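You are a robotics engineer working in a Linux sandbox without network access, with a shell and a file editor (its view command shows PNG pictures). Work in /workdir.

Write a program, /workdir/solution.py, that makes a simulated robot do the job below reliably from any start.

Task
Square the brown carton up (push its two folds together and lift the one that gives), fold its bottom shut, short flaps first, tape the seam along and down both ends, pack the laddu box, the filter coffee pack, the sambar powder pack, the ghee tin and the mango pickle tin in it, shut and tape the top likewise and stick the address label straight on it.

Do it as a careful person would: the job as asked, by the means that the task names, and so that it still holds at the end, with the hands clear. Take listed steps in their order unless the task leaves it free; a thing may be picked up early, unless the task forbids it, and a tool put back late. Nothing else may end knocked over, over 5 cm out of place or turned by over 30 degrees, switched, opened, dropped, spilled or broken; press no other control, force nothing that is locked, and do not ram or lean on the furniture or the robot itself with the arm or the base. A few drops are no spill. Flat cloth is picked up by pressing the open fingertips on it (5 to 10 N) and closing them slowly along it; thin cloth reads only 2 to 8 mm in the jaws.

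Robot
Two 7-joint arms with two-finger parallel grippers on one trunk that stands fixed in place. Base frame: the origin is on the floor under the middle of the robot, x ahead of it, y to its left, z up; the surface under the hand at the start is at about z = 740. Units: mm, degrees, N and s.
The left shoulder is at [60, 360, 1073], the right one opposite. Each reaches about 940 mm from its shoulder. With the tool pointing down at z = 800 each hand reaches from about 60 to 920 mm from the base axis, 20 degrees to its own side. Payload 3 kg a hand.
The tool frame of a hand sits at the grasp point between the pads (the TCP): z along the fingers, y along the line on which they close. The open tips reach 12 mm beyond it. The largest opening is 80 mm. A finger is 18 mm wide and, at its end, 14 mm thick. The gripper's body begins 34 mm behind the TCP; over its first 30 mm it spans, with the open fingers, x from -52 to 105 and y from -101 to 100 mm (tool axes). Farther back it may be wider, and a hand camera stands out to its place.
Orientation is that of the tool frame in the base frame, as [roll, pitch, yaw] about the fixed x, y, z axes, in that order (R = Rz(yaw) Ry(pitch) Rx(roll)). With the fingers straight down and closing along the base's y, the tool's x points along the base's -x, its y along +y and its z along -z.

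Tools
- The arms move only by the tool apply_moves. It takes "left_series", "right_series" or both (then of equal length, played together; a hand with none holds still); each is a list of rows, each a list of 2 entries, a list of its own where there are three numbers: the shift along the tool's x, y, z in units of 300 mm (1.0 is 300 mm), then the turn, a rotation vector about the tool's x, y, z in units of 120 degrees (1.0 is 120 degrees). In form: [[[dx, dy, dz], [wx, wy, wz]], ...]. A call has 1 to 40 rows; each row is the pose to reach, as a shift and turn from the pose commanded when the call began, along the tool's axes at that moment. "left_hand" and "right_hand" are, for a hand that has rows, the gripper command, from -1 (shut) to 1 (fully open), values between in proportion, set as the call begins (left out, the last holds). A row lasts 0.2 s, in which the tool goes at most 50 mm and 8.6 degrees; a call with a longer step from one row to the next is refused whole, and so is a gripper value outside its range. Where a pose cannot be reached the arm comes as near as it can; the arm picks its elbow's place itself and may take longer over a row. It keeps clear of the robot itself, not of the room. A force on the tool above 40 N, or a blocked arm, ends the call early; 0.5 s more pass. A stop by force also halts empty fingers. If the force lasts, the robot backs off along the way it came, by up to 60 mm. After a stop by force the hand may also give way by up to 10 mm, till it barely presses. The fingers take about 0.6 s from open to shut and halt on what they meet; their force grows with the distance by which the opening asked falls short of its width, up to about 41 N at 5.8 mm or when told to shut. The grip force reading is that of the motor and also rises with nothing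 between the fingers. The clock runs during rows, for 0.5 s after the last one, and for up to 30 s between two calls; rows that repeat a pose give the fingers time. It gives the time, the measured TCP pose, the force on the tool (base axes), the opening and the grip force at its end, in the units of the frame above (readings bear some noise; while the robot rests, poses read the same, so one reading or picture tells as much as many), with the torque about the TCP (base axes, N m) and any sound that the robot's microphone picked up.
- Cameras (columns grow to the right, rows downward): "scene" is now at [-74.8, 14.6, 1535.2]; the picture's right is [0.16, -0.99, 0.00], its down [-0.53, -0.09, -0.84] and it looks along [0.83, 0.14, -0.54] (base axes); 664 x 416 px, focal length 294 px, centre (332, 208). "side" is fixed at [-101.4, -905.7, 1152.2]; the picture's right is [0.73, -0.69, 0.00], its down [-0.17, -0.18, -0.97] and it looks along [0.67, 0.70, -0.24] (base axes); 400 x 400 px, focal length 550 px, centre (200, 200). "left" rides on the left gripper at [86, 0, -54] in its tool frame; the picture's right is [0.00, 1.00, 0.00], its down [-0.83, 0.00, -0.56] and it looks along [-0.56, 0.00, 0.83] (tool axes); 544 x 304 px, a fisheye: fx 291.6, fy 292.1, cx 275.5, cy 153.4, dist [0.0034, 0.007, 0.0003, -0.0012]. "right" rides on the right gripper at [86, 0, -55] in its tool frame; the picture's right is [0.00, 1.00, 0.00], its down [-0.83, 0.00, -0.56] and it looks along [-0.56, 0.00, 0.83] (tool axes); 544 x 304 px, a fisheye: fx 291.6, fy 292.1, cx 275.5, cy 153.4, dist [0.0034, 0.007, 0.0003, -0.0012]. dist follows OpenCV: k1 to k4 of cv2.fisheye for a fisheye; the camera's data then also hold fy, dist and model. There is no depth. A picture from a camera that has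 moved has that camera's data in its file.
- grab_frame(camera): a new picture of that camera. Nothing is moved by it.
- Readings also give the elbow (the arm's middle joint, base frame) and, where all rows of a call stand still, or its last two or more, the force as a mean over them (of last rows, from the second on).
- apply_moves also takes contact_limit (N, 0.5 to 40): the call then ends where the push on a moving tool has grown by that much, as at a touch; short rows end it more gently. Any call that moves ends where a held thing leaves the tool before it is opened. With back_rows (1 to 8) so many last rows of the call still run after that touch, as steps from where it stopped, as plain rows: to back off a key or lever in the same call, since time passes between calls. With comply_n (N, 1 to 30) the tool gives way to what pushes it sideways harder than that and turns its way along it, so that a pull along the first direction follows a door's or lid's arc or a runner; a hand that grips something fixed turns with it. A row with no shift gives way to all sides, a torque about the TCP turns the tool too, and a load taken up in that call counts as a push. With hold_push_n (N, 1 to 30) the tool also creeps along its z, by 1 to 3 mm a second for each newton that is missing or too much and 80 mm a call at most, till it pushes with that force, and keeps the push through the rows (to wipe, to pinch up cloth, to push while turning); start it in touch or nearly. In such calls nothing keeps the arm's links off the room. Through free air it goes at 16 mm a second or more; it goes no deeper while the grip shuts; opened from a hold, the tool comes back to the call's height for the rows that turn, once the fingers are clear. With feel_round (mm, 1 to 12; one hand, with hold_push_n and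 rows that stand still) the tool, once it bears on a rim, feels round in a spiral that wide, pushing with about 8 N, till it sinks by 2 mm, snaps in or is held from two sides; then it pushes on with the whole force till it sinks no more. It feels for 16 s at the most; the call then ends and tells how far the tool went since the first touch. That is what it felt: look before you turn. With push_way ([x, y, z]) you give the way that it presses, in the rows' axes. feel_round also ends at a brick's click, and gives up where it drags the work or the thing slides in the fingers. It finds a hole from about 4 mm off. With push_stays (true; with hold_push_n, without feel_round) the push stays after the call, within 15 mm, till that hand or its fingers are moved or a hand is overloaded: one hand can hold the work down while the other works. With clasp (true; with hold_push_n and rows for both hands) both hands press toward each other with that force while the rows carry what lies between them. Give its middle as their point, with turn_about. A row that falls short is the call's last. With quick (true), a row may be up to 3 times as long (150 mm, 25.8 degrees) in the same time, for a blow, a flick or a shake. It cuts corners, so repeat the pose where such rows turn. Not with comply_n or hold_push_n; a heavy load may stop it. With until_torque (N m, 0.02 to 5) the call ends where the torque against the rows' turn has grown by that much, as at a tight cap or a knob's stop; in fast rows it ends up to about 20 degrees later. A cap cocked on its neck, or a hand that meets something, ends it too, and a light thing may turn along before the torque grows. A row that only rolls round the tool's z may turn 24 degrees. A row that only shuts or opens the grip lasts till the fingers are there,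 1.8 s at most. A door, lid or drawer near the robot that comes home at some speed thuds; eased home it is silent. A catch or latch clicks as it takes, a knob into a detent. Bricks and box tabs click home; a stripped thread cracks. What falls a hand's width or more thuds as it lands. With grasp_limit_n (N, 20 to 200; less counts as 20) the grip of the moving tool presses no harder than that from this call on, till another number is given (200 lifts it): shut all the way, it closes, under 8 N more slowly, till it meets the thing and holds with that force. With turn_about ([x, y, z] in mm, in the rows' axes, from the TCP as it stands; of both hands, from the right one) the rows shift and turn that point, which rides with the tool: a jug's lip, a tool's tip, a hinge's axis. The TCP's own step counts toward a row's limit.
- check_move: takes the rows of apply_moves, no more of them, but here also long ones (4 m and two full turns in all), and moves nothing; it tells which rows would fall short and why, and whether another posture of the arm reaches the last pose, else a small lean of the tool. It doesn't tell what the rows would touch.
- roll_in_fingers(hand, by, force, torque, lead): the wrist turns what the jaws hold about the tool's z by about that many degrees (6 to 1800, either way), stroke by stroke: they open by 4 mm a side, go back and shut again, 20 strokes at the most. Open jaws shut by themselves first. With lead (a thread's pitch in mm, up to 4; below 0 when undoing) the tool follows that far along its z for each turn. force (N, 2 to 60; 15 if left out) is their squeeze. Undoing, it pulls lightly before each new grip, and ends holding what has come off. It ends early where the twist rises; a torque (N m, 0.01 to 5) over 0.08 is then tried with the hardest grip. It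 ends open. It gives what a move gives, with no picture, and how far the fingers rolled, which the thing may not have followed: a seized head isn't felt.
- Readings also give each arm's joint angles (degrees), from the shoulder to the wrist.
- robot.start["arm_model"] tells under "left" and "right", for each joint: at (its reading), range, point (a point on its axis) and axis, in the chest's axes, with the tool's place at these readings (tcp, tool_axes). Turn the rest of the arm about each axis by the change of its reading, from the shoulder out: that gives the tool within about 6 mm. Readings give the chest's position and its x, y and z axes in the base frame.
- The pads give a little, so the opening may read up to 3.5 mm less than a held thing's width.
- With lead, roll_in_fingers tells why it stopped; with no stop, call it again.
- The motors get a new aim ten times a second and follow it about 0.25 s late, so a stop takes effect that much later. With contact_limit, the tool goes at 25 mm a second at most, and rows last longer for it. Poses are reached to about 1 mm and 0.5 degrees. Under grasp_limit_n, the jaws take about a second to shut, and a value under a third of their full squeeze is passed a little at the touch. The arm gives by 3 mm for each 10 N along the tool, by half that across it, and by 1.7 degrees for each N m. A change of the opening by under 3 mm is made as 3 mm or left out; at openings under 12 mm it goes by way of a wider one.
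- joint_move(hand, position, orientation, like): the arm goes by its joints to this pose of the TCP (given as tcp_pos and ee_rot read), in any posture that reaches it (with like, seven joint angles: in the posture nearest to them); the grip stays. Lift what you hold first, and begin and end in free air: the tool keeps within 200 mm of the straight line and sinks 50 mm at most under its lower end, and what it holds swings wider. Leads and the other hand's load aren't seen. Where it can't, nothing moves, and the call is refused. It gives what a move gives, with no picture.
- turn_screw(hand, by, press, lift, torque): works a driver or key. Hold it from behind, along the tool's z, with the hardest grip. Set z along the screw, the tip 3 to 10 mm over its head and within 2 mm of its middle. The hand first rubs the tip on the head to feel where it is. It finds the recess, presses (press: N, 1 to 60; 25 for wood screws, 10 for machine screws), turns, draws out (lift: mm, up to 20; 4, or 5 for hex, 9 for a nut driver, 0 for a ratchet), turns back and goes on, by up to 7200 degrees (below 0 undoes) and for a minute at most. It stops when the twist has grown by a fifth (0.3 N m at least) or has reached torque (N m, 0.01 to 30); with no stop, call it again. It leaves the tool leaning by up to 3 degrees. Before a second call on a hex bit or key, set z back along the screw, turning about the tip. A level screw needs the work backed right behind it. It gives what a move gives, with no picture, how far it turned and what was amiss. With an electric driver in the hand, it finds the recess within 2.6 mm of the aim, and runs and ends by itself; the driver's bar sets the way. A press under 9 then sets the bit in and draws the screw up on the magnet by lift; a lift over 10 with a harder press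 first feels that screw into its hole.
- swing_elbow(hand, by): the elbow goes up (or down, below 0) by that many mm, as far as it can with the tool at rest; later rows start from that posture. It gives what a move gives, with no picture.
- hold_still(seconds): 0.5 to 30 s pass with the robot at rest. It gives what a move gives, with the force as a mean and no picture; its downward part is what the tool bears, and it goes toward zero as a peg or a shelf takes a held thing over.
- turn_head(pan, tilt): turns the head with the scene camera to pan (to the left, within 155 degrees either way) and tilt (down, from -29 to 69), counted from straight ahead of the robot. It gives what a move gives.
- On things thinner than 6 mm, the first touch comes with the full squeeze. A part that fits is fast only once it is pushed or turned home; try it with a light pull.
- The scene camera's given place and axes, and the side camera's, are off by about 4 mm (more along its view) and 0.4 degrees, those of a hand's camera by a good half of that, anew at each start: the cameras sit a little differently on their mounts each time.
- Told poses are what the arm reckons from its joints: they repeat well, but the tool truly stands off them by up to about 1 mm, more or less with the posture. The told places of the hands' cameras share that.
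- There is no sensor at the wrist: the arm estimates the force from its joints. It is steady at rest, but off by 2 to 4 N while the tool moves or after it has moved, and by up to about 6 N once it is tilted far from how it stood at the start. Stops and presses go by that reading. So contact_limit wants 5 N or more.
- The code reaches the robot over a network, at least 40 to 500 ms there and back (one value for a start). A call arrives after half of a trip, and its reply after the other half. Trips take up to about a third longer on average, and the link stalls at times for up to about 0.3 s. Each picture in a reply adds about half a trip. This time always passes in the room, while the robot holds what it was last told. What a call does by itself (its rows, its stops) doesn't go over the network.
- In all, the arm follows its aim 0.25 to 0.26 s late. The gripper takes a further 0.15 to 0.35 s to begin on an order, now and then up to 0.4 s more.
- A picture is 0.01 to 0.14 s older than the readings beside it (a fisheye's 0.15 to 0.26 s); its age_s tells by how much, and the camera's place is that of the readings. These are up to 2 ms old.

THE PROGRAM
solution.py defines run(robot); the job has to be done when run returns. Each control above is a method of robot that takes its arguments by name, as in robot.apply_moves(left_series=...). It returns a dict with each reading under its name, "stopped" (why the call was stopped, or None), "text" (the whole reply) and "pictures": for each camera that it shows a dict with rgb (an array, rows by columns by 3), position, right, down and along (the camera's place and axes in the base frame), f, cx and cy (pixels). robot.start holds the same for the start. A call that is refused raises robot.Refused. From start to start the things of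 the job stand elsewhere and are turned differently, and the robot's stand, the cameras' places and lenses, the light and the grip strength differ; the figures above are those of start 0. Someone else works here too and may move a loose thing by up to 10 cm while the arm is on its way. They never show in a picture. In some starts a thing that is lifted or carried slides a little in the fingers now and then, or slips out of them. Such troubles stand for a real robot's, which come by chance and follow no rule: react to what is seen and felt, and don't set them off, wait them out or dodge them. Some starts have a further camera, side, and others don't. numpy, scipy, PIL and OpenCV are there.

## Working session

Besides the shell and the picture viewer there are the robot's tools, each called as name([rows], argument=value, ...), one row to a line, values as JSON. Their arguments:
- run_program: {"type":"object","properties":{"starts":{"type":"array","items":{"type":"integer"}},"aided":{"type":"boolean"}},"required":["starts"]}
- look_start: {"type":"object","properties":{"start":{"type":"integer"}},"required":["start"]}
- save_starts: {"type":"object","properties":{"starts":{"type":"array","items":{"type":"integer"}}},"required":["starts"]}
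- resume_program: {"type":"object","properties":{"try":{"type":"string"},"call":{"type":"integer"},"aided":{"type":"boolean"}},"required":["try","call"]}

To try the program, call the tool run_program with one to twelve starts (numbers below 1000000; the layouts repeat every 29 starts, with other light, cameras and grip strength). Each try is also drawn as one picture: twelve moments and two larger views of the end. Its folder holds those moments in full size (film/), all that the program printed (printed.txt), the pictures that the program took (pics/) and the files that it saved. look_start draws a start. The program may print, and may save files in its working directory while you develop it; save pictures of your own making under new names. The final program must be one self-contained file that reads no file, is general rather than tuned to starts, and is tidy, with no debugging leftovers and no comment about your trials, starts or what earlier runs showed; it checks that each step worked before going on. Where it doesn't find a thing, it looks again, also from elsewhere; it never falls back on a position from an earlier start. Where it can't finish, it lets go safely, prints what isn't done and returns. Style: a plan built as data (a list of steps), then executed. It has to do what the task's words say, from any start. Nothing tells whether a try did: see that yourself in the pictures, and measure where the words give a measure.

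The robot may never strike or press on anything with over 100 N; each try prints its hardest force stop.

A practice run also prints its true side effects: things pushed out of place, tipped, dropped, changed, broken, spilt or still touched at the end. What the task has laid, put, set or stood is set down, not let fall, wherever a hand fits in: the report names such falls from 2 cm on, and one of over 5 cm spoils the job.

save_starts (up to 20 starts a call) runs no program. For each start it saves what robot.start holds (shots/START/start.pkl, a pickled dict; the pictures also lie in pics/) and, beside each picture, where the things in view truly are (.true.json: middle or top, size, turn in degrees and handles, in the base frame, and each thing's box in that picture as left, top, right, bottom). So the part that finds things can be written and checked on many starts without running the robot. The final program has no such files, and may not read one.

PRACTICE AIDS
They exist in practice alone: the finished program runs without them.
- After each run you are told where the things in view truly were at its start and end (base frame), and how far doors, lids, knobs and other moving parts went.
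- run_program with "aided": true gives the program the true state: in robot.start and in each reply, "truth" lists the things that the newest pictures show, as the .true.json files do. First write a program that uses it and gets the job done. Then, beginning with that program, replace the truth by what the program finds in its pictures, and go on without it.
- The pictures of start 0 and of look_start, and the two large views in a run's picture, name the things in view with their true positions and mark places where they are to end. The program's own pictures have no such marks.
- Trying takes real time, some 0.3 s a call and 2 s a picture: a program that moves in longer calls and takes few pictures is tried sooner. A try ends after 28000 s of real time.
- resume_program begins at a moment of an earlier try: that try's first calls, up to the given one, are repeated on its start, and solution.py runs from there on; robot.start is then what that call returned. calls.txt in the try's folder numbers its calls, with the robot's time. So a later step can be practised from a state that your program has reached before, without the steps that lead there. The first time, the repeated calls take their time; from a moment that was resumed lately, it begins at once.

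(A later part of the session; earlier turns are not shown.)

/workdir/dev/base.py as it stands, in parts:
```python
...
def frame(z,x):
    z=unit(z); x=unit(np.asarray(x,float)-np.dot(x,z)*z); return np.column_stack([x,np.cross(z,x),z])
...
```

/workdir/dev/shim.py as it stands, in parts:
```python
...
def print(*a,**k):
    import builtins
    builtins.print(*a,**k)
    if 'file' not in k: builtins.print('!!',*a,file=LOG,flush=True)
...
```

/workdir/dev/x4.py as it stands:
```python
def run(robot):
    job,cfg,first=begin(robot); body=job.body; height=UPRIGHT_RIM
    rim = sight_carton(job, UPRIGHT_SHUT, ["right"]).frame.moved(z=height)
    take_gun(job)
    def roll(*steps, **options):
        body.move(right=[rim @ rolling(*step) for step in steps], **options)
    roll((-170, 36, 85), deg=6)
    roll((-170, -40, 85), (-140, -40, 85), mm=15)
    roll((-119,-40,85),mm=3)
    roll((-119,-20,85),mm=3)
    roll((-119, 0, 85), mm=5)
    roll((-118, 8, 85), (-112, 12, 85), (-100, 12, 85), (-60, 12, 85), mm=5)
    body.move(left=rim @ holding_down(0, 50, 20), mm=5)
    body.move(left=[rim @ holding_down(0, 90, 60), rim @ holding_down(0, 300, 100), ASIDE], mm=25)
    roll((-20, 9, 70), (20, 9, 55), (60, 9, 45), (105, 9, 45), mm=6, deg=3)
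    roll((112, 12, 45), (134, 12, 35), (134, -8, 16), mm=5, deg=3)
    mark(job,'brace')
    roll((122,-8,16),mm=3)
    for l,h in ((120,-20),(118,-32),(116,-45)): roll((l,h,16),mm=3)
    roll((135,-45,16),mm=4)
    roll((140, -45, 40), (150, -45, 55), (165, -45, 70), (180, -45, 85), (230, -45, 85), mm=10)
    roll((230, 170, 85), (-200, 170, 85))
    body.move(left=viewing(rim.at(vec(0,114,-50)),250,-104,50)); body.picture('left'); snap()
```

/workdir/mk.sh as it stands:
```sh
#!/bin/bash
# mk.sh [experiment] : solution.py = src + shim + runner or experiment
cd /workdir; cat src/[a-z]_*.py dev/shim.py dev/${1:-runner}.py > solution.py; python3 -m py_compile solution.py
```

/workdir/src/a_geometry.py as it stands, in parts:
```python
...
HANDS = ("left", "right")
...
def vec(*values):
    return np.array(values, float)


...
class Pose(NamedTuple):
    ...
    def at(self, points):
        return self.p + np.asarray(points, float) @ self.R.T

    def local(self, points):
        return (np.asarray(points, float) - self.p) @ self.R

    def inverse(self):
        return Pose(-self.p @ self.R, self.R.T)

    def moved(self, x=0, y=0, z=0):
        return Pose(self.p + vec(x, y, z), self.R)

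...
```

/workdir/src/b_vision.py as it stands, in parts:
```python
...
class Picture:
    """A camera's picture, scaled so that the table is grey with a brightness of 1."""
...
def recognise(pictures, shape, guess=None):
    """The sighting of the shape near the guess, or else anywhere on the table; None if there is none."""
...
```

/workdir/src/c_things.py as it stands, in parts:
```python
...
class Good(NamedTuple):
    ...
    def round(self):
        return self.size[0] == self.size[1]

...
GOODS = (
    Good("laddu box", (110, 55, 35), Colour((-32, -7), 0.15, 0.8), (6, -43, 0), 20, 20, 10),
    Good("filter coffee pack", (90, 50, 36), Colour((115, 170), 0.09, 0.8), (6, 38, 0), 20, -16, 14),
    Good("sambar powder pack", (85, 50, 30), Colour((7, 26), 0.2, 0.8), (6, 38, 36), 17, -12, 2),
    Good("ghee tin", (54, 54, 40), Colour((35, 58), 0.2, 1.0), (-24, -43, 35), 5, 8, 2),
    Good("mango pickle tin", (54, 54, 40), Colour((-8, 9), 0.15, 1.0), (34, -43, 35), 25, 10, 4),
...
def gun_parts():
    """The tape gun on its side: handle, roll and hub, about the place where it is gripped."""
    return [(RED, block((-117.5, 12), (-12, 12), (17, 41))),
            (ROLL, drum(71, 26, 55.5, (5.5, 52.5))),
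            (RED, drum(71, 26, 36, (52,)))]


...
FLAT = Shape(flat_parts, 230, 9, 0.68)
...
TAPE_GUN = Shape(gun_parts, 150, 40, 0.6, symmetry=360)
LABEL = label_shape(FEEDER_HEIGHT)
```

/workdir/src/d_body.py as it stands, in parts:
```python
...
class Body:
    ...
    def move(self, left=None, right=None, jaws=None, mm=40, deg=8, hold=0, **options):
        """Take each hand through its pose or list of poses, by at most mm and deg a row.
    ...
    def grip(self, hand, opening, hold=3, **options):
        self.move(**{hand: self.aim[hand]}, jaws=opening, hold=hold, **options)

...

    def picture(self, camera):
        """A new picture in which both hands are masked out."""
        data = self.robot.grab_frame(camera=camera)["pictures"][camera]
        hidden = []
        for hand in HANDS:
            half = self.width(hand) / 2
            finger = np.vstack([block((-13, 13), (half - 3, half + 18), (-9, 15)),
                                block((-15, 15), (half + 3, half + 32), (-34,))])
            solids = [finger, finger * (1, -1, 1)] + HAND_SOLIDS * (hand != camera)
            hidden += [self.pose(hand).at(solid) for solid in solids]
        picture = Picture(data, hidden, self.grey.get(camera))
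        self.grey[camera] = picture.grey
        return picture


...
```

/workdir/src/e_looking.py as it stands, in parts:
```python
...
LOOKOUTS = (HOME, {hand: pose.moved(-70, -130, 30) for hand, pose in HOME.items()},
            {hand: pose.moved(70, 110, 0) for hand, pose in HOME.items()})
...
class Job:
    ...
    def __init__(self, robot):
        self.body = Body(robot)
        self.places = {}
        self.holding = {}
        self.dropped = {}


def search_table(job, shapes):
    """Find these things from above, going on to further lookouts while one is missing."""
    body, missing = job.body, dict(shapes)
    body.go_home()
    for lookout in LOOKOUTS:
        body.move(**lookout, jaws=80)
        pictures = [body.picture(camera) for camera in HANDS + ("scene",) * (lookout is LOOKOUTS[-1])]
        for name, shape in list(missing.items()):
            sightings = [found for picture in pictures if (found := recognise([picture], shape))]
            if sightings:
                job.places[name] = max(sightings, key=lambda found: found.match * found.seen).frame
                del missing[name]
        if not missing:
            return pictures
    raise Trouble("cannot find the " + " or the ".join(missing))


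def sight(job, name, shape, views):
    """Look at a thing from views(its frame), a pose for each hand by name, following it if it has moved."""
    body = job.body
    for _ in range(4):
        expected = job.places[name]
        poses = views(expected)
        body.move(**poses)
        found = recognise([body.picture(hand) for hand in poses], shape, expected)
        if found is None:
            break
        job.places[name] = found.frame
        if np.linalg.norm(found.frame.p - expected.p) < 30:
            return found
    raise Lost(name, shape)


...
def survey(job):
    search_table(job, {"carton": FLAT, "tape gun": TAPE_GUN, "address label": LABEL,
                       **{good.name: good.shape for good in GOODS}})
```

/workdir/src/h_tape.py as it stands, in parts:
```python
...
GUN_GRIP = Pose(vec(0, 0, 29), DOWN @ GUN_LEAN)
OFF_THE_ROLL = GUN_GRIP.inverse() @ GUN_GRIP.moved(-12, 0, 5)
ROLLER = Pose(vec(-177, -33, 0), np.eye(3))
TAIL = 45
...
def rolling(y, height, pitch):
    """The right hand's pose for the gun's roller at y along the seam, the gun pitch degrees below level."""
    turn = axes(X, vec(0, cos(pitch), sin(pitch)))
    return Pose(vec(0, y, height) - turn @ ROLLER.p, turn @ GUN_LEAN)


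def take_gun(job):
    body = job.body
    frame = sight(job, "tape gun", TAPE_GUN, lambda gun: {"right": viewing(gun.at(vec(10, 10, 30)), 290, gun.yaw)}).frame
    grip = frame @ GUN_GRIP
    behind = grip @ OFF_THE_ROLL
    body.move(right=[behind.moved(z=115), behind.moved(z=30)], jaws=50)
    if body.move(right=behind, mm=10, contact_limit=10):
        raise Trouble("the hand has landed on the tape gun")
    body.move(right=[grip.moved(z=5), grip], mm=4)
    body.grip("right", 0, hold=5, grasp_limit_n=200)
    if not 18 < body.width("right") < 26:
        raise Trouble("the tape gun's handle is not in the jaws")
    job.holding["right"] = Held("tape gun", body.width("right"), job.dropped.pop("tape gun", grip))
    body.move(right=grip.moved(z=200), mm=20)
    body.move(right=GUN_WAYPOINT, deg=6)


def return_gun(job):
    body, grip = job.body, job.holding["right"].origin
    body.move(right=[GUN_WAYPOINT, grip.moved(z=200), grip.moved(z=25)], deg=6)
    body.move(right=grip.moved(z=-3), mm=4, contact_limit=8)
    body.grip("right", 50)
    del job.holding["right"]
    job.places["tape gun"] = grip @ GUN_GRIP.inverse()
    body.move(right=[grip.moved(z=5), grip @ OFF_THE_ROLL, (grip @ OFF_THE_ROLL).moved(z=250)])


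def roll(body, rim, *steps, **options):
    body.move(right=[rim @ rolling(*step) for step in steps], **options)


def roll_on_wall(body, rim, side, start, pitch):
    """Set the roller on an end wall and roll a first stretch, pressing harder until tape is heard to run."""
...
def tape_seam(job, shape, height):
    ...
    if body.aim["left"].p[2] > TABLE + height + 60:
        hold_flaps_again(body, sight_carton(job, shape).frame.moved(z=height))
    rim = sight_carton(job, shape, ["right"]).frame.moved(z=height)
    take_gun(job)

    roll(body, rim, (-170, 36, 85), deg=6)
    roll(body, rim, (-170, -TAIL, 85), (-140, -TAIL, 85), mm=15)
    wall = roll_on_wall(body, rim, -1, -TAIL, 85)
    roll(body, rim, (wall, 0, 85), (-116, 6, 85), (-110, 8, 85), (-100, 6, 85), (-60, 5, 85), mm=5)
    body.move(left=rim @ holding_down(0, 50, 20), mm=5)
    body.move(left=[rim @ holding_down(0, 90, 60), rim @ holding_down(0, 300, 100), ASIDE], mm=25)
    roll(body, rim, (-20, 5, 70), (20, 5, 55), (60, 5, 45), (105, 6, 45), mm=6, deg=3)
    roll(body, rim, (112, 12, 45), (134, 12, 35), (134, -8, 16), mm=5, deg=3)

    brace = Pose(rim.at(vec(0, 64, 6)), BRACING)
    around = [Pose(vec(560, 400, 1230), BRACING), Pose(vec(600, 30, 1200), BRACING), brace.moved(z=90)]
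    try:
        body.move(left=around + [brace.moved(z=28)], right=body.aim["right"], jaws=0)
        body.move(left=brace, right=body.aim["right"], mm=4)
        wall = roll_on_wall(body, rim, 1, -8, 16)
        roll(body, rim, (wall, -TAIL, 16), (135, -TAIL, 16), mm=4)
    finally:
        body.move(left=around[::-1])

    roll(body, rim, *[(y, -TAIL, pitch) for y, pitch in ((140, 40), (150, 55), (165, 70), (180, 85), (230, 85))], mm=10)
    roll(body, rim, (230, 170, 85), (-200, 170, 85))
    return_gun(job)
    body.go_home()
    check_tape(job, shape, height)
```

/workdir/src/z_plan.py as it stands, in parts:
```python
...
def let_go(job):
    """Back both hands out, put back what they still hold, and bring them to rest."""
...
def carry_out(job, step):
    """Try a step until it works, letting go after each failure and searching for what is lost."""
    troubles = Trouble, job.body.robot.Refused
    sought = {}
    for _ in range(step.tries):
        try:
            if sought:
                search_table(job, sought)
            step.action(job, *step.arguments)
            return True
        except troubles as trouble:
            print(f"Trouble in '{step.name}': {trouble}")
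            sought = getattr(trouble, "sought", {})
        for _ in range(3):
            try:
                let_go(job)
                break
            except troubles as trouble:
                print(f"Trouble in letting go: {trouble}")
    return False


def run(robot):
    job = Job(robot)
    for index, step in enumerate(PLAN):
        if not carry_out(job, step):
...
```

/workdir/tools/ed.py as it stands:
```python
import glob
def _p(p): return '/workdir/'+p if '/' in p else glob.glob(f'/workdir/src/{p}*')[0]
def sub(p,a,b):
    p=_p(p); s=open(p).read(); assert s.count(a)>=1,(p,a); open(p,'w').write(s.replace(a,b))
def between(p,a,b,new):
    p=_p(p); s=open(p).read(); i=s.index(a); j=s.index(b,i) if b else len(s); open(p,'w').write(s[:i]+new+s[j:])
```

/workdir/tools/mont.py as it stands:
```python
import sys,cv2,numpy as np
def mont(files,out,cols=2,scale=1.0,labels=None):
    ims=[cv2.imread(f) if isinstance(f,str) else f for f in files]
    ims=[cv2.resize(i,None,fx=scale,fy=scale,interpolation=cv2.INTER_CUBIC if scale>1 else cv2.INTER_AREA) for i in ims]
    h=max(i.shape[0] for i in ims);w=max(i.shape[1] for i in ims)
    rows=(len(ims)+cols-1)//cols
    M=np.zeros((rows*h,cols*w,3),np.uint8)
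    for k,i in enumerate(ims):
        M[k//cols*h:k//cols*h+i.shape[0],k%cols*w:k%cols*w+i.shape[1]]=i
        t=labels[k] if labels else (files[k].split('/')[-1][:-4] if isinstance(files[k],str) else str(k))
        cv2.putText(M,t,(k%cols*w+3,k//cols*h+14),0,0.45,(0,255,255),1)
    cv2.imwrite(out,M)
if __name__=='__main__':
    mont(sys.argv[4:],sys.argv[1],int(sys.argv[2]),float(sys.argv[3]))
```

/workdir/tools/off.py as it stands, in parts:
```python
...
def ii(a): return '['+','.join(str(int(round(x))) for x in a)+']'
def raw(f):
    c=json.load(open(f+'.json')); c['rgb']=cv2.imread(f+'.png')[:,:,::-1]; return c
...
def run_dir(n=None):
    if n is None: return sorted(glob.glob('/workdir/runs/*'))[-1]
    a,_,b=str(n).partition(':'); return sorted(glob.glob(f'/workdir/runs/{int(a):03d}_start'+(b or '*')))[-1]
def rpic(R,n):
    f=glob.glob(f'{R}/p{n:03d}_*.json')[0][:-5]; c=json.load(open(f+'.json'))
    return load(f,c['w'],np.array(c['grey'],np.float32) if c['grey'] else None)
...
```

```bash
cd /workdir && cat > /tmp/e.py <<'E'
exec(open('/workdir/tools/ed.py').read())
# gun: grip against the roll
sub('h_tape','ROLLER = Pose(vec(-177, -33, 0), np.eye(3))','AGAINST_THE_ROLL = GUN_GRIP.inverse() @ GUN_GRIP.moved(x=9)\nROLLER = vec(-173, -33, 0)')
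sub('h_tape','turn @ ROLLER.p','turn @ ROLLER')
sub('h_tape','def take_gun(job):\n','def take_gun(job):\n    """Slide the open jaws along the handle until they push the roll, so that the grip is always the same."""\n')
sub('h_tape','''    body.move(right=[grip.moved(z=5), grip], mm=4)
''','''    snug = grip @ AGAINST_THE_ROLL
    body.move(right=[grip.moved(z=5), grip, snug], mm=3)
''')
sub('h_tape','''    body.move(right=grip.moved(z=200), mm=20)''','''    body.move(right=snug.moved(z=200), mm=20)''')
sub('h_tape','''    body, grip = job.body, job.holding["right"].origin
    body.move(right=[GUN''','''    body, grip, floor = job.body, job.holding["right"].origin, job.places["carton"]
    if body.aim["right"].R[0, 2] > 0.9:
        roll(body, floor, (min(230, floor.local(body.aim["right"].p)[1]), 345, 85), (-200, 345, 85))
    body.move(right=[GUN''')
sub('h_tape','''    roll(body, rim, (230, 170, 85), (-200, 170, 85))
''','')
sub('h_tape','(wall, 0, 85), (-116, 6, 85), (-110, 8, 85), (-100, 6, 85), (-60, 5, 85)','(wall, 2, 85), (-118, 10, 85), (-112, 14, 85), (-104, 13, 85), (-96, 10, 85), (-60, 9, 85)')
sub('h_tape','(-20, 5, 70), (20, 5, 55), (60, 5, 45), (105, 6, 45)','(-20, 9, 70), (20, 9, 55), (60, 9, 45), (105, 9, 45)')
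s=open('/workdir/src/h_tape.py').read()
r='''def roll(body, rim, *steps, **options):
    body.move(right=[rim @ rolling(*step) for step in steps], **options)


'''
s=s.replace(r,'').replace('def take_gun(job):',r+'def take_gun(job):'); open('/workdir/src/h_tape.py','w').write(s)
# hide the gun when looking for other things
sub('d_body','def picture(self, camera):\n        """A new picture in which both hands are masked out."""','def picture(self, camera, hidden=()):\n        """A new picture in which both hands and these solids are masked out."""')
sub('d_body','''        hidden = []
''','''        hidden = list(hidden)
''')
sub('e_looking','''        self.dropped = {}
''','''        self.dropped = {}

    def pictures(self, cameras, sought):
        """New pictures in which to look for things. The gun's hub looks like a tin, so it is masked out."""
        gun = self.places.get("tape gun")
        hidden = [] if gun is None or "tape gun" in sought else [gun.at(solid) for _, solid in gun_parts()]
        return [self.body.picture(camera, hidden) for camera in cameras]
''')
sub('e_looking','[body.picture(camera) for camera in HANDS + ("scene",) * (lookout is LOOKOUTS[-1])]','job.pictures(HANDS + ("scene",) * (lookout is LOOKOUTS[-1]), shapes)')
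sub('e_looking','            return pictures\n','            return\n')
sub('e_looking','recognise([body.picture(hand) for hand in poses], shape, expected)','recognise(job.pictures(poses, [name]), shape, expected)')
sub('e_looking','''    search_table(job, {"carton": FLAT, "tape gun": TAPE_GUN, "address label": LABEL,
                       **{good.name: good.shape for good in GOODS}})''','''    search_table(job, {"tape gun": TAPE_GUN})
    search_table(job, {"carton": FLAT, "address label": LABEL, **{good.name: good.shape for good in GOODS}})''')
sub('c_things','20, 20, 10)','20, 20, 6)')
sub('c_things','20, -16, 14)','20, -16, 8)')
between('z_plan','''        for _ in range(3):
            try:
                let_go''','def run','''        for _ in range(3):
            try:
                let_go(job)
                break
            except troubles as trouble:
                print(f"Trouble in letting go: {trouble}")
        else:
            break
    return False


''')
E
python3 /tmp/e.py && ./mk.sh && cat > /tmp/s1.py <<'E'
exec(open('/workdir/tools/off.py').read())
for st in (39,40):
    R=run_dir(f'74:{st}'); P=[rpic(R,n) for n in (4,5)]
    g=[recognise([p],TAPE_GUN) for p in P]; gun=[x for x in g if x][0].frame
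    for n in (4,5):
        f=glob.glob(f'{R}/p{n:03d}_*.json')[0][:-5]; c=raw(f)
        for hid in ([],[gun.at(s) for _,s in gun_parts()]):
            p=Picture(c,hid); s=recognise([p],GOODS[4].shape); print(st,n,len(hid),s and (ii(s.frame.p),round(s.match,2),s.seen))
E
python3 /tmp/s1.py
```

```text
39 4 0 ('[829,114,740]', np.float32(0.78), np.float64(1.0))
39 4 3 ('[829,114,740]', np.float32(0.78), np.float64(1.0))
39 5 0 ('[836,-511,740]', np.float32(0.79), np.float64(1.0))
39 5 3 ('[830,122,740]', np.float32(0.79), np.float64(1.0))
40 4 0 ('[847,86,740]', np.float32(0.73), np.float64(1.0))
40 4 3 ('[847,86,740]', np.float32(0.73), np.float64(1.0))
40 5 0 ('[825,-524,740]', np.float32(0.8), np.float64(1.0))
40 5 3 ('[843,83,740]', np.float32(0.76), np.float64(1.0))
```

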